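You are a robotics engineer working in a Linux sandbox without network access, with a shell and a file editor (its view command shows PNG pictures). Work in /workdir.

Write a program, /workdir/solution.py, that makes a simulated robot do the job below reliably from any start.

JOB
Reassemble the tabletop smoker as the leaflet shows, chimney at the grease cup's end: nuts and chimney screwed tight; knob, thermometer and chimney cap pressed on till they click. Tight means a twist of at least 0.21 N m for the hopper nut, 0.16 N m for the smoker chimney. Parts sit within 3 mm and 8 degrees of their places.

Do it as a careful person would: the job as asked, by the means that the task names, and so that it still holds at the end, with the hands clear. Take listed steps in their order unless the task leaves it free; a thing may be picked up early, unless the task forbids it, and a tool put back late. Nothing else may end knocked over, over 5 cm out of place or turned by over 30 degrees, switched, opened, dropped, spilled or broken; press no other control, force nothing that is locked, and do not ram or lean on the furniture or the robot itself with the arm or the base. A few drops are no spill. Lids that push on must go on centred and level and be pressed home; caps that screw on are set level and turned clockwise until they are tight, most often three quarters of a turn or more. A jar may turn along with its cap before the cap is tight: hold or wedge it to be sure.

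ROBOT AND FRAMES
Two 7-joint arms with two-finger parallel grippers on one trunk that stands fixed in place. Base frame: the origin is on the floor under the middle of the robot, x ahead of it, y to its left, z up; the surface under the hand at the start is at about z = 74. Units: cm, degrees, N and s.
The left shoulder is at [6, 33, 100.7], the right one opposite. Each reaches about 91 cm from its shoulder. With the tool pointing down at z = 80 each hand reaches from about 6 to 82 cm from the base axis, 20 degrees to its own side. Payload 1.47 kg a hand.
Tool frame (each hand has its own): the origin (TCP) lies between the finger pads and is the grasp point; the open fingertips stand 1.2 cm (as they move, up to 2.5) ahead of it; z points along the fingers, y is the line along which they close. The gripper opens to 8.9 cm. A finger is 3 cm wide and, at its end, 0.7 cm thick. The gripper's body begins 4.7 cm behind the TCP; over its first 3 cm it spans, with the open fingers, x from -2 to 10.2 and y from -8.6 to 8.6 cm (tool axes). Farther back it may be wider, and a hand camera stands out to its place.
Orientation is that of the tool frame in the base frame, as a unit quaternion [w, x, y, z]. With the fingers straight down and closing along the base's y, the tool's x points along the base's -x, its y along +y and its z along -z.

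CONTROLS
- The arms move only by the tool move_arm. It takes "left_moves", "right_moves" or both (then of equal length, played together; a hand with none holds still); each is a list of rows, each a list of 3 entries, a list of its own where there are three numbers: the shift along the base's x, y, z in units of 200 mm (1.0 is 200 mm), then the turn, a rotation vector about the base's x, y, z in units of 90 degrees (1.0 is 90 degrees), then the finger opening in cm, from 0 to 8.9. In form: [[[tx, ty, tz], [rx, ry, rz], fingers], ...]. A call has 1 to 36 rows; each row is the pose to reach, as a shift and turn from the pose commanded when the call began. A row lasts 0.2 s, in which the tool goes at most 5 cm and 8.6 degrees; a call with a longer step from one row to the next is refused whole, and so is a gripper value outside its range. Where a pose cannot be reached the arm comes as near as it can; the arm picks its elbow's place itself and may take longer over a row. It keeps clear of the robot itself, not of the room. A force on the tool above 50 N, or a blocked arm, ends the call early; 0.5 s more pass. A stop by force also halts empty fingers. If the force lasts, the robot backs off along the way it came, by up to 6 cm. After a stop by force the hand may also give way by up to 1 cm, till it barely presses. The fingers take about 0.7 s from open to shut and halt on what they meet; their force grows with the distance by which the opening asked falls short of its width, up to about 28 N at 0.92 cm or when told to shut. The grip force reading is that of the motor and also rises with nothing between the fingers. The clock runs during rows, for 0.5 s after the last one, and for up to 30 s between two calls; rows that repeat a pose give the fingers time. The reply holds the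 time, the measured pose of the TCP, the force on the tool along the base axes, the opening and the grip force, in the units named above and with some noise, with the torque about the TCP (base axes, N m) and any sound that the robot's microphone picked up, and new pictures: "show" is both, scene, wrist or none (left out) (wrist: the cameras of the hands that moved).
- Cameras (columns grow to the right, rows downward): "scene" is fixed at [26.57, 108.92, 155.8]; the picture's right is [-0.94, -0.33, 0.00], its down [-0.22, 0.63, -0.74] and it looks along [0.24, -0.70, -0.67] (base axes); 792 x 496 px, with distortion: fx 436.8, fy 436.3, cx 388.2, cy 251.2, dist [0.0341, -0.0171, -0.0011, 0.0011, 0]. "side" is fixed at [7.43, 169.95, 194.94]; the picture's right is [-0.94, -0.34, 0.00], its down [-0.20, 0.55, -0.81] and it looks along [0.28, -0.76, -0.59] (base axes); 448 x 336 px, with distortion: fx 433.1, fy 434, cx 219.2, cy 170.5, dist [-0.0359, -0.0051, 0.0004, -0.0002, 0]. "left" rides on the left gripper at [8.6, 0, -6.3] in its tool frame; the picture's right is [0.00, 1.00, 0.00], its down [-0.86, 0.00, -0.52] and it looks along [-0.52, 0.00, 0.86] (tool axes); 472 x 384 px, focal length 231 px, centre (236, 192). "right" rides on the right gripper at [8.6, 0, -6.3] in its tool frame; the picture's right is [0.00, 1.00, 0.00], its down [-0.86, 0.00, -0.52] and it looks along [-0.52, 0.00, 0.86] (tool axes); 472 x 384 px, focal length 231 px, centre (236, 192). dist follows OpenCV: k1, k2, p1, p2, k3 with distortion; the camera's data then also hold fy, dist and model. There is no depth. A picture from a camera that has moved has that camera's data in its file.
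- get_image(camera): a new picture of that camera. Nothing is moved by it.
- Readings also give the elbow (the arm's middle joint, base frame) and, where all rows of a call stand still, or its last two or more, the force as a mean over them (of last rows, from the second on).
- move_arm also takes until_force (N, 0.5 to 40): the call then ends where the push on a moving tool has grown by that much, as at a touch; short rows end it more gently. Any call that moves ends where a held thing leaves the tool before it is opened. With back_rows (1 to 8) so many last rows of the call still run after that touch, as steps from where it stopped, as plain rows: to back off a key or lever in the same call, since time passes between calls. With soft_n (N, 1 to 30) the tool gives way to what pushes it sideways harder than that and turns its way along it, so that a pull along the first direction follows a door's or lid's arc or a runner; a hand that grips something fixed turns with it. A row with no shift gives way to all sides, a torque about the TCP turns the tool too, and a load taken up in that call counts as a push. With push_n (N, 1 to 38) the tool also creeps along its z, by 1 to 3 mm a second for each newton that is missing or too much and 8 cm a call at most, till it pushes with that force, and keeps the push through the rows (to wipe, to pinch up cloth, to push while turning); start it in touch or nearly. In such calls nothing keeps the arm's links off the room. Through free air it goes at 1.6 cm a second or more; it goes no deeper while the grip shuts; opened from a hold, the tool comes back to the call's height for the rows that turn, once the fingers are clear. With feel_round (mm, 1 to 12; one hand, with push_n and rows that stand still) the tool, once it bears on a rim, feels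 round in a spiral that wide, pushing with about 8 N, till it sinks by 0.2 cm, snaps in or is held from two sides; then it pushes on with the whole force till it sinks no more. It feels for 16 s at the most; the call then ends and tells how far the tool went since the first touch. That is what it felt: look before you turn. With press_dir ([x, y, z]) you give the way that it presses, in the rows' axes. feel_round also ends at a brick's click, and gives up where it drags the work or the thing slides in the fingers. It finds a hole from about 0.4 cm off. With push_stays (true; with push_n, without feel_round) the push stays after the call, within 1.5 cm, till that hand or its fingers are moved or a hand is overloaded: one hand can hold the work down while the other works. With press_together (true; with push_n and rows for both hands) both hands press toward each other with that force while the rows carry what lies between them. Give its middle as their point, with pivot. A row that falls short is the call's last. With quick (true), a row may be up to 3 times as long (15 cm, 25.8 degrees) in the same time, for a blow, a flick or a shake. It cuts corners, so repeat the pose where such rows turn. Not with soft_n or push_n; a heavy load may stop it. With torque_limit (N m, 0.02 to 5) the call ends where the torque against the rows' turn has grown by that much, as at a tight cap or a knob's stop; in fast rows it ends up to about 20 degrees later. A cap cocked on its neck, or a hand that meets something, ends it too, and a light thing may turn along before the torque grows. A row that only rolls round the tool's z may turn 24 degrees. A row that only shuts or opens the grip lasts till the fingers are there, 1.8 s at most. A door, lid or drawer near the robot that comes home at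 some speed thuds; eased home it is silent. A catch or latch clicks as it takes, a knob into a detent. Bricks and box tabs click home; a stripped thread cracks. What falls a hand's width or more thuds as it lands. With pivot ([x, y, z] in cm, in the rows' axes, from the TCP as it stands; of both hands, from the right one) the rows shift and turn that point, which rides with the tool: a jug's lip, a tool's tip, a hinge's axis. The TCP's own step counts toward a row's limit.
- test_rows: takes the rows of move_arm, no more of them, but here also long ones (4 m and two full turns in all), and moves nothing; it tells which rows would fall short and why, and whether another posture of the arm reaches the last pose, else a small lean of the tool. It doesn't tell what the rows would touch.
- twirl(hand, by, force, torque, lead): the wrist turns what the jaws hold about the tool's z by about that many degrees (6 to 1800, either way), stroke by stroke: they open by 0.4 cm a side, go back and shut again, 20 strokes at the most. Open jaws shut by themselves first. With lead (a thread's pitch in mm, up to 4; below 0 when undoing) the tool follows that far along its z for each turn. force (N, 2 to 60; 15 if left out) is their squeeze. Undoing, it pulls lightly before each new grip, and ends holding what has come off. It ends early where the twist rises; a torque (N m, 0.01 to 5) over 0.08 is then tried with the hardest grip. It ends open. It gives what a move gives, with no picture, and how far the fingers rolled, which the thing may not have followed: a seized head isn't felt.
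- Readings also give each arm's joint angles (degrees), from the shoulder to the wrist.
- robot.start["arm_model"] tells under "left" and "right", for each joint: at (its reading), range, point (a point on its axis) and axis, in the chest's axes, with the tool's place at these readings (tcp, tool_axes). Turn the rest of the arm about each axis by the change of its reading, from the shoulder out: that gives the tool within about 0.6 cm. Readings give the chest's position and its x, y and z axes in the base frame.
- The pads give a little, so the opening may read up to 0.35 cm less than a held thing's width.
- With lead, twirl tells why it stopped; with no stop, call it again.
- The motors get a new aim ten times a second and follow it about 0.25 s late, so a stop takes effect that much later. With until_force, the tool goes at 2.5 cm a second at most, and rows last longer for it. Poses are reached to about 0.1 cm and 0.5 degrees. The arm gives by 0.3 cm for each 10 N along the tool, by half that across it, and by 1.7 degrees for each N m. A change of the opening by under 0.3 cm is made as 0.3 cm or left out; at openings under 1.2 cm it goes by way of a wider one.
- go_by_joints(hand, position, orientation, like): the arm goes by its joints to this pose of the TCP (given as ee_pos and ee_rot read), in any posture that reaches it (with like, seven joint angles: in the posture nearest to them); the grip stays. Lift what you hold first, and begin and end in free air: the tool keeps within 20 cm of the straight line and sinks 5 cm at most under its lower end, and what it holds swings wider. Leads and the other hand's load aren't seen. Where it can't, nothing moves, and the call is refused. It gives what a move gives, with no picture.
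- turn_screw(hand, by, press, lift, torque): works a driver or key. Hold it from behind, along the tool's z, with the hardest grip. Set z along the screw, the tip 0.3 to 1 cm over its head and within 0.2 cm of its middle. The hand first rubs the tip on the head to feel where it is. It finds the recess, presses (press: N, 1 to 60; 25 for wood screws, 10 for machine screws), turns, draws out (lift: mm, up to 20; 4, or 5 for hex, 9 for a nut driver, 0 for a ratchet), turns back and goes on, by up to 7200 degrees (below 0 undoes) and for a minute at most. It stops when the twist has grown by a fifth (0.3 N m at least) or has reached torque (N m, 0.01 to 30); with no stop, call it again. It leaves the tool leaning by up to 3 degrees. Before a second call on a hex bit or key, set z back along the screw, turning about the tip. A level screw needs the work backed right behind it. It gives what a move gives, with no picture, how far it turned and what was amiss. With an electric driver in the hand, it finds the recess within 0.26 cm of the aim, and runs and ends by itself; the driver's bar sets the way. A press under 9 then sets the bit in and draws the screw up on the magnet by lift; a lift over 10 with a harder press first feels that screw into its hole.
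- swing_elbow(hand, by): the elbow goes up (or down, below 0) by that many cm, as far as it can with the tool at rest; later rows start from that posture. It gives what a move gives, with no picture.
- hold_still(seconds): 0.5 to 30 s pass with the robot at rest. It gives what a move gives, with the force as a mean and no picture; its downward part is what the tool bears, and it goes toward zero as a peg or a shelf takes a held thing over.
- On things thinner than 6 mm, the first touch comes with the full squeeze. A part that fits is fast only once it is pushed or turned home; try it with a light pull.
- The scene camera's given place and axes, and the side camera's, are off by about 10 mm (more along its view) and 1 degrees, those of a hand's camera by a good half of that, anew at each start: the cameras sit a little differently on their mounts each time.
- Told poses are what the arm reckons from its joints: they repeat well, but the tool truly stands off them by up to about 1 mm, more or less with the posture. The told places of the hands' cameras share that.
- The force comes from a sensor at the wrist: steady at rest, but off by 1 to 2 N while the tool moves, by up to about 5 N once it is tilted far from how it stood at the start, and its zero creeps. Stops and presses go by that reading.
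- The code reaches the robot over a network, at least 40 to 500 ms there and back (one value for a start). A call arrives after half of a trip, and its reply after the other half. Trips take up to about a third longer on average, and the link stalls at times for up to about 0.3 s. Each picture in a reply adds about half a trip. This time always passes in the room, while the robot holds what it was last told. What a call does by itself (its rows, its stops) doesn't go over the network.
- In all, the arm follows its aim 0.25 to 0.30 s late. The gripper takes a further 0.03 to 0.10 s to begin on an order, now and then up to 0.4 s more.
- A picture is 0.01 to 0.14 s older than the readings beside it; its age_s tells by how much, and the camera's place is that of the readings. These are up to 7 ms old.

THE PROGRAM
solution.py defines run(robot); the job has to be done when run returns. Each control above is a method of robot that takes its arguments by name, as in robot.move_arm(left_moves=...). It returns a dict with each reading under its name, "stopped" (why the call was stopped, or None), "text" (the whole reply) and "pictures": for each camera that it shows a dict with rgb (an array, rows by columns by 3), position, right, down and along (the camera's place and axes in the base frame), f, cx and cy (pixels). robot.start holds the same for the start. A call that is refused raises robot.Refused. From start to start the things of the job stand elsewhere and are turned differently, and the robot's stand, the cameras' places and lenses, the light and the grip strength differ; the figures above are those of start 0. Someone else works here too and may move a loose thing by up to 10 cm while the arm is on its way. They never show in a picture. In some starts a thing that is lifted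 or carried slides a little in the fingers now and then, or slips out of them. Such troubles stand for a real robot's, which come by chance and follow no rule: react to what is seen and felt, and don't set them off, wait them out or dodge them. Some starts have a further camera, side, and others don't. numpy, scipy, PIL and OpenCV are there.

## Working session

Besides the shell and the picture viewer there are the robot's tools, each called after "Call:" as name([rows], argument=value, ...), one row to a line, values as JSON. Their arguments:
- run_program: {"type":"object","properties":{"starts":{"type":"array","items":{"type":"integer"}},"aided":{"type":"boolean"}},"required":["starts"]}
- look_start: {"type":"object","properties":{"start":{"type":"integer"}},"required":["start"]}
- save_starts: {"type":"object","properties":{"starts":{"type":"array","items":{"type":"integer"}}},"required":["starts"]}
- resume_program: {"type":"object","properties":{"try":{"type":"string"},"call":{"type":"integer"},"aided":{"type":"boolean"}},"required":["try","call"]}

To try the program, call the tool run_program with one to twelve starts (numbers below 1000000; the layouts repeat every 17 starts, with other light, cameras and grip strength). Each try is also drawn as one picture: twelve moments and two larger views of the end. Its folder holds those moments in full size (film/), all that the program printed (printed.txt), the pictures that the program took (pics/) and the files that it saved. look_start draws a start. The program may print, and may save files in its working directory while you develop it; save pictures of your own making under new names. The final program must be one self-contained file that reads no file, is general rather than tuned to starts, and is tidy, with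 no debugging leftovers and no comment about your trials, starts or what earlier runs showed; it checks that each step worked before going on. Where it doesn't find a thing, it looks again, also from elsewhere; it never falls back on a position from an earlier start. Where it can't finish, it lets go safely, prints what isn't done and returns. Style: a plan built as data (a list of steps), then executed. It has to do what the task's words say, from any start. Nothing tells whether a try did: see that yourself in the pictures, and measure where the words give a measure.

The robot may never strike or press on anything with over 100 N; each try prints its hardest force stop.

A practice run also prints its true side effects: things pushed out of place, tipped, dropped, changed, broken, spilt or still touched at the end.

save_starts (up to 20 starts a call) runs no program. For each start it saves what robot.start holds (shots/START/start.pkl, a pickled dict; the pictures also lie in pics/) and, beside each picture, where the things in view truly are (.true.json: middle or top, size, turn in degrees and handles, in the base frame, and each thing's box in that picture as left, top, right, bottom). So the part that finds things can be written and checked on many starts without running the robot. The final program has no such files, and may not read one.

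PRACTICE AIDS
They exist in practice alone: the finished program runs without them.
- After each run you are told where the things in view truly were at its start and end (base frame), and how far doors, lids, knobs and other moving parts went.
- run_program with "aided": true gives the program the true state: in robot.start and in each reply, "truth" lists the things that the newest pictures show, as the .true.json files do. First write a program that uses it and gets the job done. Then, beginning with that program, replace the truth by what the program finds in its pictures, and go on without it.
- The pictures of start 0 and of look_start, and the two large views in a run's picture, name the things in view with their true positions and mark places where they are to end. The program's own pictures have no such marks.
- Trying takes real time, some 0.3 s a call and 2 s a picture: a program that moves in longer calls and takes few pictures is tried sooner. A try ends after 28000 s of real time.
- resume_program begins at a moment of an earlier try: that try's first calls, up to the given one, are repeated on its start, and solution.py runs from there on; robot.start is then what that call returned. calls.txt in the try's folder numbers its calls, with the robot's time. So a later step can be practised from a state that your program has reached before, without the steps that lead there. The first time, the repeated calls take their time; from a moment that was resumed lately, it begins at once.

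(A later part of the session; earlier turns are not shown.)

```bash
cd /workdir && cat src/60_plan.py
```

```text
# ---------------------------------------------------------------- room to move

def box_points(low, high, spacing):
    """A grid of points on the faces of a box."""
    lines = [np.linspace(a, b, 1 + int(np.ceil((b - a) / spacing))) for a, b in zip(low, high)]
    points = np.stack(np.meshgrid(*lines), -1).reshape(-1, 3)
    return points[((points == low) | (points == high)).any(1)]


def hand_points(gap):
    """Points on the outside of the fingers, the gripper and its camera, in the tool's frame."""
    tip, side = fingertip(gap), gap / 2
    half = np.concatenate([
        box_points((-1.5, side + 0.4, tip - 2), (1.5, side + 0.7, tip), 0.75),
        box_points((-1.6, side + 0.4, tip - 3.9), (1.6, side + 1.1, tip - 2), 1.1),
        box_points((-1.6, side + 0.3, tip - 7.5), (1.6, side + 4.1, tip - 4.4), 1.7),
        box_points((-2.2, 0, -8), (2.2, 5, -4.7), 1.7),
        box_points((6.8, 0, -9.5), (10.6, 2, -4.7), 1.7),
        box_points((-3.9, 0, -23), (3.9, 5, -8), 3),
        box_points((-6.3, 0, -16), (-3.9, 2, -11), 3)])
    return np.r_[half, half * [1, -1, 1]].astype(np.float32)


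def effort(arm, tools, gap, rise, relief, own=None):
    """How hard it is to come down from `rise` to each pose; `own` is the relief of the part to be gripped."""
    tilts = np.degrees(np.arccos(np.clip(-tools[..., 2, 2], -1, 1)))
    cost = np.maximum(arm.strain(tools), arm.strain(tools + frame(rise * UP) - np.eye(4)))
    cost += tilts / 20 + 0.25 * (tilts > 6) + 0.3 * arm.parked
    within, body = np.isfinite(cost), hand_points(gap)
    tools = tools[within]
    depths = relief.depths(tools, body)
    blocked = (depths[Relief.EXACT] > -0.1) | (relief.forearm_depth(arm, tools) > 0)
    if own:
        blocked |= own.depths(tools, body)[Relief.EXACT] > 0
    camera = relief.depths(tools, body[np.abs(body[:, 0]) > 2.1])[Relief.NEAR]
    cost[within] += np.where(blocked, np.inf, 3 * ramp(depths[Relief.CLOSE], -0.2, 0.3)
                             + ramp(depths[Relief.NEAR], -0.2, 0.5) + 4 * ramp(camera, -1.5, 0))
    return cost


def flight(arm, goal, opening, relief, step, angle):
    """Poses that lead the hand and its load over everything on the table, as near above the goal as there is room."""
    body = np.r_[hand_points(arm.gap), hand_points(opening)]
    if arm.load:
        body = np.r_[body, carry(arm.load.hold, arm.load.solid.surface_points(400)[0]).astype(np.float32)]
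    path = np.array([arm.pose] + [pose for pose, _ in arm.between([goal], step, angle)])
    apart = np.abs(np.subtract.outer(*[np.arange(len(path))] * 2))
    from_ends = np.linalg.norm(path[:, None, :2, 3] - path[[0, -1], :2, 3], axis=2).min(1)
    floor = TABLE + np.minimum(from_ends, 11) - (path[:, 2, :3] @ body.T).min(1)
    for _ in range(3):
        depths = np.maximum(relief.depths(path, body)[Relief.FAR] + 1.5, relief.forearm_depth(arm, path) + 1)
        needs = (path[:, 2, 3] + depths - 2.5 * np.maximum(apart - 1, 0)).max(1)
        path[:, 2, 3] = np.max([path[:, 2, 3], needs, floor], 0)
        path = np.array([arm.within_reach(pose) for pose in path])
    return [path[0]] * 2 * int(path[0][2, 3] > arm.pose[2, 3] + 1) + list(path[1:])


def camera_at(x, y, z, roll, pitch):
    """The tool pose that puts the camera there; with a pitch it looks toward the bearing `roll`."""
    return frame([x, y, z], tool_axes(roll, pitch - CAMERA_PITCH) @ CAMERA[:3, :3]) @ inverse(CAMERA)


def viewpoint(arms, relief, point, views):
    """An arm and a pose from which its camera looks down at a point, from another side than in these views."""
    aims = np.array(list(itertools.product(range(0, 360, 20), (0, 12, 24, 36, 48), (26, 32, 40))))
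    eyes = np.array([point + distance * turn([0, 0, roll]) @ turn([0, -pitch, 0]) @ UP for roll, pitch, distance in aims])
    tools = np.array([camera_at(*eye, roll, pitch) for eye, (roll, pitch, _) in zip(eyes, aims)])
    costs = np.array([effort(arm, tools, WIDE, 0, relief) + 2 * arm.parked for arm in arms]) + (aims[:, 1] + aims[:, 2]) / 8
    costs += sum(6 * ramp(np.linalg.norm(eyes - view.eye, axis=1), 12, 0) for view in views)
    k, n = np.unravel_index(costs.argmin(), costs.shape)
    return arms[k], tools[n] if np.isfinite(costs[k, n]) else None


# ---------------------------------------------------------------- grips

Pinch = namedtuple("Pinch", "width centre tools costs")
Move = namedtuple("Move", "cost arm pinch grip opening goal")
PITCHES = [0] + [k * angle for angle in (8, 14, 20, 25, 30, 35, 40, 46, 52, 58) for k in SIGNS]
ALL_ROUND, ALONG_X, ALONG_Y = tuple(range(0, 360, 20)), (90, 270), (0, 180)
HOVER, OPEN_BY, LET_GO_BY, SQUEEZE = 6.0, 1.6, 0.7, 1.3


def pinch(width, low, high, yaws=ALL_ROUND, x=0.0, leans=(0,), rest=UPRIGHT, cost=0.0, tilt_cost=0.0):
    """Tool poses in a part's frame whose pads hold the stretch from low to high; at yaw 0 they close along y."""
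    pad = box_points((-1.5, 0, fingertip(width) - 3.5), (1.5, 0, fingertip(width)), 0.1)
    tools, costs = [], []
    for pitch in PITCHES:
        points = pad @ tool_axes(0, pitch).T
        height = low - points[:, 2].min()
        tool = frame([-points[points[:, 2] + height < high, 0].mean(), 0, height], tool_axes(0, pitch))
        for yaw, lean in itertools.product(yaws, leans):
            leaning = frame((high - width / 2) * UP, turn([lean, 0, 0])) @ at(z=width / 2 - high)
            tools.append(inverse(rest) @ at(x, yaw=yaw) @ leaning @ tool)
            costs.append(cost + tilt_cost * np.hypot(pitch, lean))
    return Pinch(width, carry(inverse(rest), [x, 0, (low + high) / 2]), np.array(tools), np.array(costs))


GRIPS = {
    "knob": [pinch(2.95, 0.35, 1.8)],
    "fan": [pinch(2.0, 3.2, 5.6, ALONG_Y)],
    "motor": [pinch(4.0, 2.15, 4.3, ALONG_X), pinch(3.8, 2.3, 4.5, ALONG_Y, cost=0.5)],
    "auger": [pinch(2.48, -0.7, 1.25, ALONG_Y)],
    "hopper": [pinch(0.28, 6.7, 9.1, ALONG_X, x) for x in (5.35, -5.35)],
    "nut": [pinch(2.9, 0.3, 1.45)],
    "guard": [pinch(0.39, 0.65, 2.4, ALONG_X), pinch(3.2, 0.65, 2.4, ALONG_Y, cost=2)],
    "cover": [pinch(2.33, 1.15, 2.9)],
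    "cup": [pinch(4.35, 3.0, 4.8)],
    "pot": [pinch(5.58, 1.6, 3.6)],
    "plate": [pinch(1.0, 2.3, 3.9)],
    "baffle": [pinch(0.39, 5.1, 6.25, ALONG_Y), pinch(4.0, 5.1, 6.25, ALONG_X, cost=2)],
    "pan": [pinch(0.39, 0.55, 1.8, ALONG_Y), pinch(6.0, 0.55, 1.8, ALONG_X, cost=2)],
    "grate": [pinch(0.39, 0.7, 2.4, ALONG_X), pinch(3.4, 0.7, 2.4, ALONG_Y, cost=2)],
    "hood": [pinch(1.36, 8.4, 10.66, ALONG_Y, leans=PITCHES, tilt_cost=0.18)],
    "thermometer": [pinch(4.2, 2.7, 3.7)],
    "chimney": [pinch(3.6, 4.0, 6.5)],
    "cap": [pinch(1.97, 1.3, 2.36)],
}
# Grips across a part that lies on its side: its width there, and how far from its middle toward its top.
CROSSWISE = {kind: [pinch(width, 0.3, high, ALONG_Y, x, rest=(RESTS[kind][1:] or FALLEN[kind])[0][0]) for x in places]
             for kind, width, high, places in (
                 ("chimney", 3.6, 3.3, [0.3]), ("cup", 4.35, 3.9, [0.7]), ("pot", 5.58, 5.0, [0.3, 0.9]),
                 ("fan", 5.55, 1.96, [0.6]), ("knob", 2.95, 2.6, [0.5, 0.9]), ("nut", 2.9, 2.6, [0.6, 1.0]))}


class Router:
    """Chooses the arm and the grip for a part, and a place on the table to change them."""

    def __init__(self, scene, arms, thing):
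        self.scene, self.arms, self.thing = scene, arms, thing
        self.relief, self.lying = Relief(scene.blockers(thing)), tilt_of(thing.plain_pose) > 70
        self.hands = list(itertools.product(arms, GRIPS[thing.kind] + CROSSWISE.get(thing.kind, []) * self.lying))
        if thing.holder:
            self.hands.append((thing.holder, thing.pinch._replace(tools=thing.grip[None], costs=np.zeros(1))))
        self.columns = [(arm, grips, tool) for arm, grips in self.hands for tool in grips.tools]
        self.slacks = np.full(len(self.columns), OPEN_BY)

    def efforts(self, poses, slack, rise, own=None):
        """One row for each pose of the part, one column for each arm and grip."""
        return np.concatenate([effort(arm, np.array(poses)[:, None] @ grips.tools, grips.width + slack, rise, self.relief, own)
                               for arm, grips in self.hands], 1)

    def taking(self):
        """For each column what it costs to get the part into the hand; the fingers open less where room is short."""
        thing = self.thing
        if thing.holder:
            return np.r_[np.full(len(self.columns) - 1, np.inf), 0]
        own = Relief([(thing.solid, thing.pose)])
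        wide, narrow = (self.efforts([thing.plain_pose], slack, HOVER, own)[0] for slack in (OPEN_BY, LET_GO_BY))
        self.slacks = np.where(wide < narrow + 2, OPEN_BY, LET_GO_BY)
        return np.minimum(wide, narrow + 2) + [
            sum(3 for other, grip in thing.shunned if other is arm and close_to(grip, tool, 3, 25)) for arm, _, tool in self.columns]

    def putting(self, goals, rise):
        return self.efforts(goals, LET_GO_BY, rise) + np.concatenate([grips.costs for _, grips in self.hands])

    def cheapest(self, costs, goals):
        row, column = np.unravel_index(costs.argmin(), costs.shape)
        arm, grips, tool = self.columns[column]
        return Move(costs[row, column], arm, grips, tool, grips.width + self.slacks[column], goals[row])

    def spots(self, rest):
        """Free places on the table for the part, in this way of resting."""
        radius = np.linalg.norm(carry(rest, self.thing.solid.vertices)[:, :2], axis=1).max()
        free = (self.relief.maps[Relief.EXACT] <= TABLE).reshape(self.relief.size).astype(np.uint8)
        corners = (self.scene.table - WORKSPACE[0]) / Relief.CELL
        free &= cv2.fillPoly(np.zeros_like(free), [corners[:, ::-1].astype(np.int32)], 1)
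        room = cv2.distanceTransform(free, cv2.DIST_L2, 5)[::8, ::8] * Relief.CELL - radius
        cells = np.argwhere(room > min(1.5, room.max() - 0.1))
        places = WORKSPACE[0] + 8 * Relief.CELL * cells
        reach = np.array([np.linalg.norm(places - arm.shoulder[:2], axis=1) for arm in self.arms])
        order = np.argsort(np.abs(reach - 48).min(0) / 4 + reach.max(0) / 6 - np.minimum(room[tuple(cells.T)], 7))
        chosen = []
        for place in places[order]:
            if len(chosen) < 14 and all(length(place - other) > 7 for other in chosen):
                chosen.append(place)
        return [at(*place, self.scene.level, yaw) @ rest for place in chosen for yaw in range(0, 360, 20 if self.thing.kind != "hood" else 30)]

    def rest(self):
        """How the part goes on the table if it is to stay on its side, or else upright."""
        if not self.lying:
            return RESTS[self.thing.kind][0][0]
        solid, pose = self.thing.solid, frame([0, 0, 0], self.thing.plain_pose[:3, :3])
        return shifted(pose, -np.r_[carry(pose, solid.middle)[:2], carry(pose, solid.vertices)[:, 2].min()])

    def aside(self):
        """The move that puts the part on a free spot within easy reach."""
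        spots = self.spots(self.rest())
        move = self.cheapest(self.taking() + self.efforts(spots, OPEN_BY, HOVER), spots)
        if np.isinf(move.cost):
            raise Trouble(f"no arm can put the {self.thing.kind} aside")
        return move

    def route(self, goals, rise):
        """The move to one of the goals, or else to a spot on the table from which they are reached."""
        taking, putting = self.taking(), self.putting(goals, rise)
        move = self.cheapest(taking + putting, goals)
        if move.cost > 6:
            spots = self.spots(self.rest())
            there = self.efforts(spots, OPEN_BY, HOVER)
            away = np.array([length(spot[:3, 3] - self.thing.pose[:3, 3]) / 40 for spot in spots])
            relay = self.cheapest(taking + there + ((there + putting.min(0)).min(1) + away + 4)[:, None], spots)
            move = min(move, relay, key=score_of)
        if np.isinf(move.cost):
            raise Trouble(f"no arm can bring the {self.thing.kind} to its place")
        return move

    def next_move(self, goals, rise):
        """As `route`, but a part that lies on its side is stood up first."""
        return self.route(self.spots(UPRIGHT), HOVER) if self.lying else self.route(goals, rise)

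    def poke(self):
        """The arm and the pose in which shut fingertips touch the middle of the part's top."""
        top = self.thing.solid.vertices[:, 2].max()
        tools = self.thing.plain_pose @ pinch(0, top, top + 0.15).tools
        costs = np.array([effort(arm, tools, 0, HOVER, self.relief) for arm in self.arms])
        if np.isinf(costs.min()):
            raise Trouble(f"no arm can press on the {self.thing.kind}")
        k, n = np.unravel_index(costs.argmin(), costs.shape)
        return self.arms[k], tools[n]

    def stroke(self):
        """The arm, the pose from which it turns the part clockwise, and the angle for which it has room."""
        grips, options = GRIPS[self.thing.kind][0], []
        turns = np.array([at(*self.thing.pose[:3, 3], yaw=-angle) for angle in range(0, 360, 10)])
        tools = turns[:, None] @ grips.tools[::len(ALL_ROUND)]
        for arm in self.arms:
            worst = costs = effort(arm, tools, grips.width + LET_GO_BY, 3, self.relief)
            for count in range(1, 19):
                worst = np.maximum(worst, np.roll(costs, -count, 0))
                if count > 3:
                    best = np.unravel_index(worst.argmin(), worst.shape)
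                    options.append((worst[best] + 40 / (count - 1), arm, tools[best], 10 * (count - 1)))
        cost, *choice = min(options, key=score_of)
        if np.isinf(cost):
            raise Trouble(f"no arm can turn the {self.thing.kind}")
        return choice
```

```bash
cd /workdir && cat src/70_job.py
```

```text
# ---------------------------------------------------------------- the plan
# Each step seats a part on its host. The part goes straight down from `rise` over its seat and has found its way in
# when it stops less than `slack` above it. `click` marks a press fit.

Thread = namedtuple("Thread", "pitch turns torque")
Step = namedtuple("Step", "kind host seat rise slack click thread", defaults=(0.25, False, None))
PLAN = [
    Step("knob", "smoker", at(28.3, -7.3, 7.0), 2.2, 0.6, click=True),
    Step("fan", "smoker", at(28.3, 8.2, 7.0), 2.3),
    Step("motor", "smoker", at(28.3, 0, 7.0), 2.1),
    Step("auger", "smoker", at(19.5, 0, 5.9), 3.0),
    Step("hopper", "smoker", at(19.5, 0, 7.4), 3.4),
    Step("nut", "smoker", at(19.5, 9.2, 14.45), 2.9, 1.2, thread=Thread(0.125, 6, 0.21)),
    Step("nut", "smoker", at(19.5, -9.2, 14.45), 2.9, 1.2, thread=Thread(0.125, 6, 0.21)),
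    Step("guard", "hopper", at(z=6.1), 4.0),
    Step("cover", "hopper", at(z=8.6), 1.8),
    Step("cup", "smoker", at(-16.8, 0, 2.8), 2.9),
    Step("pot", "smoker", at(z=3.0), 2.0),
    Step("plate", "pot", at(z=0.4), 4.3),
    Step("baffle", "smoker", at(z=3.0), 5.0),
    Step("pan", "smoker", at(z=9.6), 5.0),
    Step("grate", "smoker", at(6.37, 0, 11.6), 3.0),
    Step("grate", "smoker", at(-6.37, 0, 11.6), 3.0),
    Step("hood", "smoker", at(0, 0, 12.8, 180), 4.0),
    Step("thermometer", "hood", at(-8.8, 1.2, 4.2), 4.0, 2.2, click=True),
    Step("chimney", "hood", at(9.2, -1.2, 6.6), 2.5, 0.95, thread=Thread(0.18, 3, 0.16)),
    Step("cap", "chimney", at(z=7.1), 2.5, 0.9, click=True),
]

# Where the left arm's camera looks from: x, y, z, roll and pitch. The right arm's views mirror them.
FIRST_VIEWS = [(38, 62, 107, 130, 5), (40, 38, 107, 160, 20), (42, 12, 107, 90, 5), (60, 2, 109, 145, -8),
               (63, 18, 107, 230, -5), (72, 16, 107, 170, -22), (72, 36, 107, 190, -15), (66, 60, 107, 200, -15)]
TOUCHES = [0.17 * heading(a) for a in range(0, 360, 60)] + [0.34 * heading(a) for a in range(15, 360, 30)]
ATTEMPTS = 7


class Hands:
    """The two arms at work over the table: moving, looking, taking and putting."""

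    def __init__(self, robot):
        self.scene = Scene()
        self.arms = [Arm(robot, side) for side in ("left", "right")]

    # ---- moving and looking

    def fly(self, arm, goal, opening=None):
        """Bring the hand to a pose, or as near above it as there is room, with the other arm out of the way."""
        for other in self.arms:
            if other is not arm and not other.parked:
                self.park(other)
        self.travel(arm, goal, opening)

    def park(self, arm):
        self.travel(arm, frame([32, arm.sign * 58, 104], tool_axes(180 + arm.sign * 20)))
        arm.parked = True

    def travel(self, arm, goal, opening=None):
        step, angle = (2.8, 6.0) if arm.load else (6.0, 14.0)
        relief, opening = Relief(self.scene.blockers()), arm.opening if opening is None or arm.load else opening
        if opening > arm.opening:
            depth = relief.depths(arm.pose[None], hand_points(opening))[Relief.NEAR, 0] + 0.5
            if depth > 0:
                arm.rise(depth)
        for attempt in range(3):
            path = flight(arm, goal, max(opening, arm.gap) if arm.load else opening, relief, step, angle)
            arrived = arm.move(path, opening, step=1.5 * step, angle=1.2 * angle, quick=not arm.load)
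            self.check_load(arm)
            if arm.reply["stopped"]:
                raise Trouble(f"the {arm.side} hand was {arm.reply['stopped']}")
            arm.raise_elbow()
            if arrived:
                return
            LOG.note("SHORTFALL", arm.side, (path[-1][:3, 3] - arm.pose[:3, 3]).round(1), turn_between(arm.pose, path[-1]).round(), arm.joints)
            if attempt == 1 and not arm.load:
                arm.rise(6)
                arm.straighten()
        raise Trouble(f"the {arm.side} arm does not reach that far")

    def check_load(self, arm):
        thing = arm.load
        if thing and arm.gap - arm.opening < min(0.5, thing.pinch.width / 2):
            thing.pose = at(*(arm.pose @ thing.hold)[:2, 3], self.scene.level)
            thing.holder, thing.lost, arm.load = None, True, None
            raise Trouble(f"the {thing.kind} slipped out of the fingers")

    def look(self, arm):
        arm.stay(2, show="wrist")
        self.check_load(arm)
        return View(arm)

    def approach(self, arm, hover):
        """Go to a pose by way of one that has the camera above it; gives the pictures from both."""
        aside = unit(hover[:3, 0] * [1, 1, 0])
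        self.fly(arm, arm.within_reach(shifted(hover, 3 * UP - 6 * aside)), WIDE)
        first = self.look(arm)
        self.fly(arm, hover)
        if arm.load:
            self.come_down(arm, hover)
        return [first, self.look(arm)]

    def come_down(self, arm, tool, opening=None):
        """Go straight down to a pose through what should be free air; tells whether it was."""
        above = shifted(tool, max(arm.pose[2, 3] - tool[2, 3], 0) * UP)
        if opening is not None or not close_to(arm.pose, above, 0.3, 2):
            arm.move([above], opening, step=1.0, angle=4, rest=3)
        arm.move([tool], step=0.45, until_force=7)
        self.check_load(arm)
        return close_to(arm.pose, tool, 0.35, 4)

    def look_over(self, views, low, high, count):
        """Add pictures of the places, within the bounds, that the given pictures show worst."""
        tried = []
        for _ in range(count):
            tried.append(self.scene.blind_spot(views, low, high, tried))
            arm, tool = viewpoint(self.arms, Relief(self.scene.blockers()), tried[-1], views)
            if tool is not None:
                with contextlib.suppress(Trouble):
                    self.fly(arm, tool, WIDE)
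                    views.append(self.look(arm))

    def survey(self):
        """Calibrate the cameras and find the smoker and its parts."""
        scene, views = self.scene, []
        for arm in self.arms:
            for x, y, z, roll, pitch in FIRST_VIEWS:
                with contextlib.suppress(Trouble):
                    self.fly(arm, arm.within_reach(camera_at(x, arm.sign * y, z, arm.sign * roll, pitch)))
                    views.append(self.look(arm))
            own = [view for view in views if view.arm is arm]
            arm.mount = mount_from_features(own)
            for view in own:
                view.update()
            arm.wood = wood_tone(own)
        for looks in (5, 5, 0):
            if scene.survey(views) or not looks:
                break
            self.look_over(views, scene.table.min(0), scene.table.max(0), looks)
        scene.adjust(views, self.arms)
        LOG.keep("survey", self, None, views)

    def relocate(self, thing):
        """Find a lost thing: round about its last place, then all over the table."""
        views, table = [], self.scene.table
        reach = 17 + thing.solid.radius
        near = thing.middle[:2] - reach, thing.middle[:2] + reach
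        whole = table.min(0) - 4, table.max(0) + 4
        for bounds, looks in ((near, 4), (near, 3), (whole, 10)):
            self.look_over(views, *bounds, looks)
            LOG.keep("relocate", self, thing, views)
            if self.scene.find_again(thing, views, *bounds):
                return
        raise Trouble(f"the {thing.kind} is not to be found")

    # ---- taking and putting

    def take(self, thing, move):
        """Grip a thing and lift it, unless it lies so far from where it was that the move has to be planned anew."""
        arm, width, planned = move.arm, move.pinch.width, thing.plain_pose @ move.grip
        LOG.note("take", thing.kind, arm.side, "tilt %.0f cost %.1f" % (length(lean_of(planned)), move.cost))
        views = self.approach(arm, shifted(planned, HOVER * UP))
        LOG.keep("take", self, thing, views)
        thing.lost = True
        if not self.scene.refine(thing, views):
            raise Trouble(f"the {thing.kind} is not where it was")
        tool = thing.plain_pose @ move.grip
        if not close_to(tool, planned, 1.0, 8):
            thing.lost = False
            return
        if not self.come_down(arm, tool, move.opening):
            raise Trouble(f"the fingers met something on their way down to the {thing.kind}")
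        arm.stay(1, width - SQUEEZE)
        view = self.look(arm)
        LOG.note("gap %.2f of %.2f" % (arm.gap, width), "force", arm.force)
        if not max(width - 0.3, width / 2) < arm.gap < width + 0.3:
            arm.stay(2, move.opening)
            raise Trouble(f"the fingers did not close on the {thing.kind}")
        thing.lost, thing.askew, thing.holder, arm.load = False, False, arm, thing
        thing.pinch, thing.spin, thing.grip = move.pinch, inverse(thing.plain_pose) @ thing.pose, move.grip
        thing.seen = self.in_hand(view, thing.hold)
        LOG.keep("grip", self, thing, [view])
        lifted = arm.rise(2.0, step=0.4, until_force=15)
        self.check_load(arm)
        if not lifted:
            self.let_go(arm)
            thing.askew = True
            raise Trouble(f"the {thing.kind} is caught on something")

    def in_hand(self, view, hold):
        """How the held thing appears in the tool's frame; it may slide down, and a large one swing, in the fingers."""
        thing, pose, closing = view.arm.load, view.tool @ hold, view.tool[:3, 1]
        level = unit(np.cross(closing, UP))
        swing = (5, 6, 0.3) if thing.kind == "hood" else (0, 3 * (thing.solid.radius > 4.5), 0)
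        lever = pose[:3, 3] - carry(pose @ inverse(thing.spin), thing.pinch.centre)
        freedom = spread((0.06, 0.03, 0.25), swing, np.array([level, closing, np.cross(level, closing)]).T, lever)
        for _ in range(2):
            pose, _ = fit(thing.solid, pose, [view], freedom, self.scene.blockers())
        return inverse(view.tool) @ pose

    def follow_slide(self, thing, views):
        """Allow for a shift in the fingers that both pictures agree on."""
        centre, changes = carry(inverse(thing.grip), thing.pinch.centre), [np.zeros(6)]
        for view in views:
            change = self.in_hand(view, thing.seen) @ inverse(thing.seen)
            changes.append(np.r_[carry(change, centre) - centre, turn_vector(change[:3, :3])])
        shift, swing = np.median(changes, 0).reshape(2, 3)
        LOG.note("SLIDE", thing.kind, np.round(changes[1], 2), np.round(changes[2], 2))
        change = frame(centre + shift * (length(shift) > 0.12), turn(swing * (length(swing) > 2))) @ frame(-centre)
        thing.grip, thing.seen = thing.grip @ inverse(change), change @ thing.seen

    def lower(self, arm, tool):
        """Go down to a pose until the load bears on something; gives how far above the pose that is."""
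        heights = np.arange(arm.pose[2, 3] - tool[2, 3], -0.7, -0.14)
        arm.move([shifted(tool, height * UP) for height in [*heights, -0.7]], until_force=4)
        self.check_load(arm)
        return arm.pose[2, 3] - tool[2, 3]

    def let_go(self, arm):
        thing = arm.load
        thing.pose, thing.holder, arm.load = arm.pose @ thing.hold, None, None
        arm.stay(2, arm.gap + LET_GO_BY)
        arm.rise(2.5, step=0.8)

    def set_down(self, thing, spot):
        """Put the held thing on the table."""
        arm = thing.holder
        self.follow_slide(thing, self.approach(arm, shifted(spot @ thing.grip, 3 * UP)))
        self.come_down(arm, shifted(spot @ thing.grip, 2 * UP))
        short = self.lower(arm, spot @ thing.grip)
        LOG.note("DOWN", thing.kind, "short %.2f" % short, "tilt %.0f" % length(lean_of(arm.pose)), spot[:2, 3])
        self.let_go(arm)
        thing.pose = spot @ thing.spin

    def free_hands(self):
        """Put down whatever is held, on a free spot if one can be reached, and lift the hands clear."""
        for arm in self.arms:
            if arm.load:
                with contextlib.suppress(Trouble):
                    self.set_down(arm.load, Router(self.scene, self.arms, arm.load).aside().goal)
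            if arm.load:
                arm.load.lost = True
                arm.rise(-25, step=0.3, until_force=4)
                self.let_go(arm)
            if not arm.parked and arm.pose[2, 3] < TABLE + 32:
                arm.rise(HOVER, step=1.0)


class Job(Hands):
    """The steps of the assembly."""

    def assign(self):
        """The smoker, and a part for each step of the plan; a part that was not seen starts out as lost."""
        spare, parts = list(self.scene.things), []
        for kind in ["smoker"] + [step.kind for step in PLAN]:
            found = [thing for thing in spare if thing.kind == kind]
            if found:
                spare.remove(found[0])
            elif kind == "smoker":
                raise Trouble("the smoker is not to be found")
            else:
                found = [Thing(kind, at(*self.scene.table.mean(0), TABLE))]
                found[0].lost = True
                self.scene.things += found
            parts.append(found[0])
        return parts[1:]

    def persist(self, thing, action):
        """Try an action on a part until it works, looking for the part whenever it has been lost."""
        for attempts_left in range(ATTEMPTS)[::-1]:
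            try:
                if thing.lost:
                    self.relocate(thing)
                return action()
            except Trouble as trouble:
                LOG.note("TROUBLE", trouble)
                if not attempts_left:
                    raise
                print(f"Trying again: {trouble}.")
                self.free_hands()

    def carry(self, thing, choose):
        """Take a part by the move that `choose` picks from a router; gives the move chosen with the part in hand."""
        for _ in range(5):
            move = choose(Router(self.scene, self.arms, thing))
            if thing.holder:
                return move
            thing.shunned.append((move.arm, move.grip))
            self.take(thing, move)
            thing.shunned.pop()
        raise Trouble(f"the {thing.kind} does not stay where it is seen")

    def clear_way(self, parts):
        """Bring forward the parts that the growing smoker would put out of reach."""
        future, poses = Scene(), {"smoker": self.scene.all("smoker")[0].pose}
        future.things, hemmed_in = list(self.scene.things), []
        for step, thing in zip(PLAN, parts):
            if not thing.lost and Router(future, self.arms, thing).taking().min() > 9:
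                hemmed_in += [thing] * int(Router(self.scene, self.arms, thing).taking().min() < 20)
            poses[step.kind] = poses[step.host] @ step.seat
            future.things[future.things.index(thing)] = Thing(step.kind, poses[step.kind])
        LOG.note("HEMMED", [t.kind for t in hemmed_in])
        return hemmed_in

    def bring_forward(self, thing):
        self.set_down(thing, self.carry(thing, Router.aside).goal)

    def install(self, step, thing):
        host = self.scene.all(step.host)[0]
        period = 20 if step.kind in ROUND else RESTS[step.kind][0][1]
        for _ in range(5):
            if thing.seated:
                break
            goals = [host.pose @ step.seat @ at(yaw=angle) for angle in range(0, 360, period)]
            move = self.carry(thing, lambda router: router.next_move(goals, step.rise))
            if any(move.goal is goal for goal in goals):
                self.seat(thing, step, host, inverse(host.pose) @ move.goal)
            else:
                self.set_down(thing, move.goal)
        else:
            raise Trouble(f"the {step.kind} does not get to its place")
        seat = host.pose @ step.seat
        if step.click:
            self.press(thing, seat)
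        if step.thread:
            self.screw(thing, seat, step.thread)
        thing.pose[2, 3] = seat[2, 3]

    def seat(self, thing, step, host, place):
        """Put the held part in its place on the host, and see that it lies there."""
        arm = thing.holder
        for other in self.arms:
            other.clicked = False
        for _ in range(2):
            views = self.approach(arm, shifted(host.pose @ place @ thing.grip, step.rise * UP))
            LOG.keep("seat", self, thing, views, host)
            self.follow_slide(thing, views)
            blockers = self.scene.blockers(host) + [(thing.solid, view.tool @ thing.hold) for view in views]
            before = host.pose @ place
            host.pose, edges = fit(host.solid, host.pose, views, spread((0.12, 0.12, 0.02), (0, 0, 0.3)), blockers, 6)
            LOG.note("HOST", host.kind, "edges %.2f" % edges, ((host.pose @ place)[:3, 3] - before[:3, 3]).round(2), "tilt %.0f" % length(lean_of(arm.pose)))
            tool = host.pose @ place @ thing.grip
            self.come_down(arm, shifted(tool, step.rise * UP), arm.opening)
            if self.settle(arm, tool, step.slack):
                break
            arm.rise(step.rise, step=0.6)
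        else:
            thing.shunned.append((arm, thing.grip))
            raise Trouble(f"the {thing.kind} does not go into its place")
        self.let_go(arm)
        thing.seated = bool(step.click or step.thread) or self.lies_at(thing, arm, host.pose @ place)
        if not thing.seated:
            raise Trouble(f"the {thing.kind} lies askew")

    def settle(self, arm, tool, slack):
        """Lower the load to its seat and feel for the way in where it bears on a rim; tells whether it went in."""
        def short():
            return arm.pose[2, 3] - tool[2, 3]

        def touch_about():
            for offset in TOUCHES:
                arm.move([shifted(arm.pose, 0.3 * UP), shifted(tool, offset + (short() + 0.3) * UP)], rest=1)
                if self.lower(arm, shifted(tool, offset)) < slack:
                    break
                LOG.note("TOUCH", offset[:2].round(2), "%.2f" % short())

        def feel_round():
            arm.move([shifted(arm.pose, 0.3 * UP), shifted(tool, (short() + 0.3) * UP)], rest=1)
            self.lower(arm, tool)
            arm.stay(2, push_n=8, feel_round=3.5, press_dir=[0, 0, -1])
            self.check_load(arm)

        self.lower(arm, tool)
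        LOG.note("SEAT", arm.load.kind, "short %.2f" % short(), arm.force)
        for search in (touch_about, feel_round):
            if short() > slack:
                search()
                LOG.note("SEARCH", arm.load.kind, search.__name__, "short %.2f" % short(), (arm.pose[:2, 3] - tool[:2, 3]).round(2))
        return short() <= slack

    def lies_at(self, thing, arm, seat):
        """Look whether a part that has been let go lies in its seat."""
        views = self.approach(arm, shifted(arm.pose, (HOVER - 2.5) * UP))
        LOG.keep("check", self, thing, views)
        thing.askew = True
        thing.lost = not self.scene.refine(thing, views)
        LOG.note("CHECK", thing.kind, (thing.pose[:3, 3] - seat[:3, 3]).round(2), turn_between(Thing(thing.kind, seat).plain_pose, thing.plain_pose).round(1))
        if thing.lost or not close_to(thing.plain_pose, Thing(thing.kind, seat).plain_pose, 0.45, 5.5):
            return False
        thing.pose, thing.askew = frame(thing.pose[:3, 3], seat[:3, :3]), False
        return True

    def press(self, thing, seat):
        """Press a part home with the shut fingertips until it clicks."""
        arm, tool = Router(self.scene, self.arms, thing).poke()
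        for force in (30, 36, 40):
            if any(other.clicked for other in self.arms):
                return
            self.fly(arm, shifted(tool, 2 * UP), 0)
            self.come_down(arm, shifted(tool, 0.6 * UP))
            arm.move([shifted(tool, (seat[2, 3] - thing.pose[2, 3] - 1.7) * UP)], step=0.12, until_force=force)
            LOG.note("PRESS", thing.kind, force, arm.clicked, "%.2f" % (arm.pose[2, 3] - tool[2, 3] + thing.pose[2, 3] - seat[2, 3]))
            arm.move([shifted(tool, 2 * UP)], step=1.0)
        if not arm.clicked:
            thing.seated, thing.askew = False, True
            raise Trouble(f"the {thing.kind} does not click")

    def screw(self, thing, seat, thread):
        """Turn a part clockwise, stroke by stroke, until it is tight."""
        arm, start, span = Router(self.scene, self.arms, thing).stroke()
        width, axis, margins = GRIPS[thing.kind][0].width, thing.pose[:3, 3].copy(), [0.02, 0.04, 0.06]
        LOG.note("SCREW", thing.kind, arm.side, "span", span, "tilt %.0f" % length(lean_of(start)), "high %.2f" % (axis[2] - seat[2, 3]))

        def grip(angle, sink=0.0):
            return shifted(turned_about(start, axis, -angle), thing.pose[:3, 3] - axis - sink * UP)

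        self.fly(arm, shifted(start, 3 * UP), width + OPEN_BY)
        if not self.come_down(arm, start, width + LET_GO_BY):
            raise Trouble(f"the fingers met something on their way down to the {thing.kind}")
        arm.stay(3)
        idle_force, idle_torque, angle = arm.force, arm.torque, 0.0
        for count in range(int(600 * thread.turns / span) + 4):
            back = [grip(a) for a in np.linspace(angle, 0, 2 + int(angle / 22))]
            arm.move(back, width + LET_GO_BY, width - SQUEEZE, angle=24, rest=2, quick=True)
            if abs(arm.gap - width) > 0.3:
                arm.stay(2, width + LET_GO_BY)
                thing.seated, thing.lost = False, True
                raise Trouble(f"the fingers did not close on the {thing.kind}")
            first_roll, angles = arm.roll, np.linspace(0, span, 1 + int(np.ceil(span / 12)))[1:]
            free = arm.move([grip(a, 0.03 + thread.pitch * a / 360) for a in angles], angle=24, torque_limit=0.14)
            LOG.note("STROKE", count, free, "%.0f" % (first_roll - arm.roll), (arm.force - idle_force).round(1), "%.2f" % (arm.torque - idle_torque)[2], "z %.2f" % (thing.pose[2, 3] - seat[2, 3]), (thing.pose[:2, 3] - axis[:2]).round(2))
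            thing.pose[:2, 3] += np.clip(0.007 * (arm.force - idle_force)[:2], -0.04, 0.04)
            for _ in range(0 if free else 5):
                arm.move([turned_about(arm.pose, thing.pose[:3, 3], -2.5)], rest=2)
                lever = (arm.pose[:3, 3] - thing.pose[:3, 3]) / 100
                twist = (arm.torque - idle_torque + np.cross(lever, arm.force - idle_force))[2]
                LOG.note("CREEP", "%.2f" % twist)
                if twist > thread.torque + margins[-1]:
                    arm.stay(2, width + LET_GO_BY)
                    arm.rise(2.5, step=0.8)
                    return
            if not free and twist > thread.torque / 2 and len(margins) > 1:
                margins.pop()
            angle = first_roll - arm.roll
            thing.pose[2, 3] = max(thing.pose[2, 3] - thread.pitch * angle / 360, seat[2, 3])
        arm.stay(2, width + LET_GO_BY)
        raise Trouble(f"the {thing.kind} does not get tight")


def run(robot):
    job, done = Job(robot), 0
    try:
        job.survey()
        parts = job.assign()
        for thing in job.clear_way(parts):
            job.persist(thing, lambda: job.bring_forward(thing))
        for step, thing in zip(PLAN, parts):
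            job.persist(thing, lambda: job.install(step, thing))
            done += 1
        print("The smoker is assembled.")
    except (Trouble, robot.Refused) as trouble:
        print(f"Stopped: {trouble}. Not fitted: {', '.join(step.kind for step in PLAN[done:])}.")
    for action in (job.free_hands, *[lambda arm=arm: job.park(arm) for arm in job.arms]):
        with contextlib.suppress(Trouble, robot.Refused):
            action()
```

```bash
cd /workdir && cat dev/lib.py dev/log.py dev/plan.py dev/det.py dev/both.sh dev/top.py; cat tools/tab.py; ls runs | tail -20; ls runs/014_start45 | head -30
```

```text
import glob,time,pickle
for f in sorted(glob.glob('/workdir/src/[0-8]*.py')): exec(compile(open(f).read(),f,'exec'))
from tools.logs import read,decode
def survey(s):
    return sorted(glob.glob(f'/workdir/runs/01[2-9]_start{s}')+glob.glob(f'/workdir/runs/0[2-9]?_start{s}'))[:1] or glob.glob(f'/workdir/runs/009_start{s}') + glob.glob(f'/workdir/runs/01[01]_start{s}')
class LOG:
    notes=[]; loud=False
    def note(*a):
        LOG.notes.append(a)
        if LOG.loud: print(*a)
    def keep(*a): pass
np.set_printoptions(suppress=True,linewidth=200)
from tools.mont import mont as _mont
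def mont(ims,cols,out="v/a.png",scale=1.0): _mont(ims,cols,out,scale)
import json
def truth(s):
    out={}
    for f in glob.glob(f'/workdir/shots/{s%17}/pics/*.true.json'):
        for o in json.load(open(f))['things']: out[(o['name'],tuple(o['centre']))]=o
    return list(out.values())
KIND={'pellet auger':'auger','auger motor':'motor','draft fan':'fan','small pellet hopper':'hopper','hopper guard':'guard','hopper cover':'cover','fire pot':'pot','burn plate':'plate','heat baffle':'baffle','small drip pan':'pan','half grate':'grate','grease cup':'cup','smoker hood':'hood','control knob':'knob','hopper nut':'nut'}
class FakeRobot:
    def __init__(s,d): s.start=d
def load_survey(s,path=None):
    L=read(path or survey(s)[0]); rb=FakeRobot(L[0][2]); arms={h:Arm(rb,h) for h in('left','right')}; views=[]
    for n,k,d in L:
        if n=='keep': break
        for h in arms:
            if h in d['pictures']: arms[h].read(decode(d)); views.append(View(arms[h]))
    try: M=pickle.load(open('/workdir/dev/mounts.pkl','rb'))
    except: M={}
    for h,a in arms.items():
        vs=[v for v in views if v.arm is a]
        a.mount=mount_from_features(vs)
        for v in vs: v.update()
        a.wood=wood_tone(vs)
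    return arms,views
def draw(v,things,z=1,box=None,gamma=.75,sp=None):
    lo,hi=(np.array([0,0]),np.array([472,384])) if box is None else box
    im=cv2.resize((255*(v.rgb[lo[1]:hi[1],lo[0]:hi[0],::-1]/255.)**gamma).astype(np.uint8),None,fx=z,fy=z,interpolation=cv2.INTER_CUBIC)
    for k,(S,pose) in enumerate(things):
        P,D=S.outline_points(carry(inverse(pose),v.eye),sp or length(v.eye-pose[:3,3])/60/z)
        if not len(P): continue
        P=carry(pose,P); P=P[v.shows(P,[t for j,t in enumerate(things) if j!=k])]
        for p in (v.pixels(P)-lo+.5)*z-.5: cv2.circle(im,tuple(np.round(p).astype(int).tolist()),0,(0,255,0),-1)
    return im
def crop(v,S,pose,size=160,others=()):
    uv=v.pixels(carry(pose,S.vertices)); lo=np.maximum(uv.min(0)-8,0).astype(int); hi=np.minimum(uv.max(0)+8,[472,384]).astype(int)
    if (hi-lo).min()<8: return np.zeros((8,8,3),np.uint8)
    return draw(v,[(S,pose),*others],size/(hi-lo).max(),(lo,hi))
def scene(s):
    arms,views=load_survey(s); th,tb,lv,M=pickle.load(open(f'/workdir/dev/scene{s}.pkl','rb')); sc=Scene(); sc.things=[Thing(*t) for t in th]; sc.table=tb
    for h in arms: arms[h].mount=M[h]
    for v in views: v.update()
    return sc,arms,views
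class _A: pass
class Keep: pass
def keeps(run,s,name=None,kind=None):
    out=[]
    for n,k,d in read(glob.glob(f'/workdir/runs/{run}_start{s}*')[0] if not glob.glob(f'/workdir/runs/{run}_start{s}') else f'/workdir/runs/{run}_start{s}'):
        if n!='keep' or (name and k not in name.split(',')): continue
        if kind and (d['thing'] is None or d['things'][d['thing']][0]!=kind): continue
        K=Keep(); K.name=k; K.n=d['n']; K.s=s; K.hold=d['hold']; sc=K.scene=Scene(); sc.table=d['table']; sc.level=d['level']
        for kd,p,f in d['things']: t=Thing(kd,p); t.seated=f; sc.things.append(t)
        K.thing=None if d['thing'] is None else sc.things[d['thing']]; K.host=None if d['host'] is None else sc.things[d['host']]
        K.arms={}
        for h,(m,w) in d['arms'].items(): a=K.arms[h]=_A(); a.mount=m; a.wood=w; a.side=h
        K.views=[]
        for h,tool,gap,told,f,c,png in d['views']:
            v=View.__new__(View); v.arm=K.arms[h]; v.tool=tool; v.gap=gap; v.told=told; v.focal=f; v.centre=c; v.rgb=cv2.imdecode(png,1); v.update(); K.views.append(v)
        out.append(K)
    return out
def cropb(v,S,pose,size=400,others=(),plain=False,pad=10):
    uv=v.pixels(carry(pose,S.vertices)); lo=np.maximum(uv.min(0)-pad,0).astype(int); hi=np.minimum(uv.max(0)+pad,[472,384]).astype(int)
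    if (hi-lo).min()<8: return np.zeros((8,8,3),np.uint8)
    z=size/(hi-lo).max(); im=draw(v,[],z,(lo,hi),gamma=.65)
    if not plain:
        for S2,p2 in [(S,pose),*others]:
            P,_=S2.outline_points(carry(inverse(p2),v.eye),length(v.eye-pose[:3,3])/231*7/z); P=carry(p2,P); P=P[v.shows(P)]
            for p in (v.pixels(P)-lo+.5)*z-.5: cv2.rectangle(im,tuple(np.floor(p).astype(int).tolist()),tuple((np.floor(p)+1).astype(int).tolist()),(0,255,0),-1)
    return im


# ---- development only
import pickle as _pk, time as _time, sys as _sys
class _Log:
    def __init__(s,r):
        s._r=r; s.start=r.start; s.Refused=r.Refused; s._f=open('log.pkl','wb'); s._t=open('log.txt','w'); s._n=0; s._dump('start',{},r.start); s._t0=_time.time()
    def _dump(s,name,k,d):
        e=dict(d); e['pictures']={c:{**p,'rgb':cv2.imencode('.png',p['rgb'])[1]} for c,p in d.get('pictures',{}).items() if s._n<0}
        _pk.dump((name,k,e),s._f); s._f.flush()
    def note(s,*a):
        s._t.write('# '+' '.join(str(x) for x in a)+'\n'); s._t.flush()
    def keep(s,name,job,thing=None,views=(),host=None):
        T=job.scene.things
        _pk.dump(('keep',name,dict(n=s._n,things=[(t.kind,t.pose,t.seated) for t in T],thing=T.index(thing) if thing in T else None,host=T.index(host) if host in T else None,hold=thing.hold if thing is not None and thing.grip is not None else None,flags=[(t.lost,t.askew,t.holder and t.holder.side) for t in T],
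          table=job.scene.table,level=job.scene.level,arms={a.side:(a.mount,a.wood) for a in job.arms},views=[(v.arm.side,v.tool,v.gap,v.told,v.focal,v.centre,cv2.imencode('.png',v.rgb)[1]) for v in views])),s._f); s._f.flush()
    def __getattr__(s,name):
        def call(**k):
            s._n+=1
            try: d=getattr(s._r,name)(**k)
            except s.Refused as e:
                s._t.write(f'{s._n} {name} REFUSED {e}\n'); _pk.dump((name,k,str(e)),s._f); raise
            s._dump(name,k,d)
            h=k.get('hand') or k.get('camera') or ('left' if 'left_moves' in k else 'right' if 'right_moves' in k else '')
            o='right' if h=='left' else 'left' if h else 'zzz'
            txt=' | '.join(l.replace(h+'_','') for l in d['text'].split('\n') if not l.startswith((o+'_',o+' joints','chest',h+' joints',h+'_elbow',h+'_ee_rot')))
            kk={a:(len(b) if a.endswith('moves') else b) for a,b in k.items()}
            s._t.write(f'{s._n} [{_time.time()-s._t0:.0f}] {name} {kk} {txt}\n'); s._t.flush()
            return d
        return call
_persist=Job.persist
def _p(self,thing,action):
    try: _persist(self,thing,action)
    except Trouble as t:
        print('GAVE UP',thing.kind,t); LOG.note('GAVEUP',thing.kind,t); self.free_hands()
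Job.persist=_p
ATTEMPTS=4
_run=run
def run(robot):
    global LOG
    LOG=_Log(robot); c=_time.process_time()
    np.set_printoptions(suppress=True,linewidth=200)
    try: _run(LOG)
    finally: print('real %.0f cpu %.0f'%(_time.time()-LOG._t0,_time.process_time()-c))
from dev.lib import *
import sys
def do(s):
    sc,arms,views=scene(s); arms=list(arms.values()); out=[]; t=time.time()
    job=Job.__new__(Job); job.scene=sc; job.arms=arms; parts=job.assign()
    for th in job.clear_way(parts):
        m=Router(sc,arms,th).aside(); out.append('FWD %s %s%.0f(%.0f)->%s'%(th.kind,m.arm.side[0],length(lean_of(th.plain_pose@m.grip)),m.cost,m.goal[:2,3])); th.pose=m.goal
    for step,th in zip(PLAN,parts):
        kind=step.kind; host=sc.all(step.host)[0]
        goals=[host.pose@step.seat@at(yaw=a) for a in range(0,360,20 if kind in ROUND else RESTS[kind][0][1])]; txt=kind+':'; worst=0
        for hop in range(4):
            try:
                if th.lost: raise Trouble
                m=Router(sc,arms,th).next_move(goals,step.rise); worst=max(worst,m.cost)
                t0=length(lean_of(th.plain_pose@m.grip))
                th.holder,th.pinch,th.grip=m.arm,m.pinch,m.grip
                m=Router(sc,arms,th).next_move(goals,step.rise); th.holder=None
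            except Trouble: txt+='FAIL'; th.pose=goals[0]; th.holder=None; break
            t1=length(lean_of(m.goal@m.grip)); txt+='%s%s(%.0f)'%(m.arm.side[0],'%.0f'%t0+('/%.0f'%t1 if abs(t1-t0)>3 else '') if t0>1 else '',worst); th.pose=m.goal
            if any(m.goal is g for g in goals): break
        try:
            if step.click: a,tl=Router(sc,arms,th).poke(); txt+='P%s%.0f'%(a.side[0],length(lean_of(tl))) if length(lean_of(tl))>11 else ''
            if step.thread: a,tl,sp=Router(sc,arms,th).stroke(); txt+='S%s%.0f~%d'%(a.side[0],length(lean_of(tl)),sp) if sp<150 else ''
        except Trouble: txt+='NOFASTEN'
        if len(txt)>len(kind)+7 or worst>5 or 'FAIL' in txt: out.append(txt)
    print(s,'%.0fs'%(time.time()-t),' '.join(out),flush=True)
for s in sys.argv[1:]: do(int(s))
from dev.lib import *
import sys
def do(s,path=None):
    t=time.time(); arms,views=load_survey(s,path); sc=Scene(); LOG.notes=[]; miss=sc.survey(views); t1=time.time()
    scores=[x for n in LOG.notes if n[0]=='FOUND' for x in n[1]]
    sc.adjust(views,list(arms.values()))
    errs=[]
    for o in truth(s):
        k=KIND[o['name']]; ts=sc.all(k)
        if not ts: continue
        th=min(ts,key=lambda t:length(t.middle[:2]-o['centre'][:2])); e=th.middle[:2]-o['centre'][:2]; per=RESTS[k][0][1]
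        ey=wrap(yaw_of(th.pose)-o['yaw'],180) if per else 0
        errs.append((k,e,ey))
    good=np.array([e for k,e,y in errs if length(e)<.25])
    sm=sc.all('smoker')[0].pose
    print(s,'%.0f+%.0fs'%(t1-t,time.time()-t1),miss or '','lvl %.2f'%sc.level,'sm',sm[:2,3].round(2),round(yaw_of(sm),1),'BAD',[(k,e.round(1).tolist(),round(y)) for k,e,y in errs if length(e)>.25 or abs(y)>2],
      'weak',[x for x in scores if x[1]<.38],flush=True)
    if '-v' in sys.argv: print('    ',' '.join('%s %s%s'%(k,((sc.all(k)[0].middle if k!='leaflet' else sc.all(k)[0].pose[:,3])[:2]).round(),round(yaw_of(sc.all(k)[0].pose)) if k in('leaflet','hood') else 'L' if tilt_of(sc.all(k)[0].pose)>40 else '') for k in('thermometer','hood','chimney','cap','leaflet') if sc.all(k)))
    pickle.dump(([(t.kind,t.pose) for t in sc.things],sc.table,sc.level,{h:a.mount for h,a in arms.items()}),open(f'/workdir/dev/scene{s}.pkl','wb'))
    return sc,arms,views
if __name__=='__main__':
    for s in [int(a) for a in sys.argv[1:] if a[0]!='-']: do(s)
export OMP_NUM_THREADS=1 OPENBLAS_NUM_THREADS=1
(python -m $@ 0 1 2 3 4 5 6 7 8 > /tmp/a.txt 2>&1 & python -m $@ 9 10 11 12 13 14 15 16 > /tmp/b.txt 2>&1; wait); cat /tmp/a.txt /tmp/b.txt
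from dev.lib import *
from tools.mont import mont
import sys
def top(sc,arms,z=5):
    im=np.full((115*z,180*z,3),255,np.uint8)
    def px(p): p=np.asarray(p)[...,:2]; return np.stack([(95-p[...,1])*z,(125-p[...,0])*z],-1).astype(np.int32)
    cv2.polylines(im,[px(sc.table)],True,(0,0,0))
    for t in sc.things:
        cv2.polylines(im,[px(footprint(t.solid,t.pose))],True,(200,0,0)); cv2.putText(im,t.kind[:6],tuple(px(t.middle).tolist()),0,.4,(0,0,200))
    for x in range(20,120,20): cv2.putText(im,str(x),tuple(px([x,94]).tolist()),0,.4,(0,100,0))
    for y in range(-80,90,20): cv2.putText(im,str(y),tuple(px([12,y]).tolist()),0,.4,(0,100,0))
    return im
ims=[]
for s in map(int,sys.argv[1:]):
    sc,arms,views=scene(s); ims.append(top(sc,arms,4))
    print(s,[(t.kind,t.middle.round(0).tolist()) for t in sc.things if t.kind in('thermometer','cap','chimney','leaflet','hood','fan','pot')])
mont(ims,2,'v/a.png')
import sys,glob,re,collections
run=sys.argv[1]; key=sys.argv[2]; D=collections.defaultdict(list)
for f in sorted(glob.glob(f'/workdir/runs/{run}_start*/log.txt'),key=lambda f:int(re.search(r'start(\d+)',f)[1])):
    s=re.search(r'start(\d+)',f)[1]; kind=None
    for l in open(f):
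        m=re.match(r'# take (\w+)',l)
        if m: kind=m[1]
        m=re.search(key,l)
        if m: D[kind].append((s+':' if '-s' in sys.argv else '')+'/'.join(re.sub(r'\s+',' ',g or '').strip() for g in m.groups()))
for k,v in D.items(): print(k,' | '.join(v))
011_start2
012_start0
012_start1
012_start10
012_start4
012_start5
012_start9
013_start10
014_start34
014_start36
014_start37
014_start39
014_start40
014_start41
014_start42
014_start45
014_start46
014_start47
014_start49
014_start50
calls.txt
film
film.png
log.pkl
log.txt
pics
printed.txt
solution.py
```

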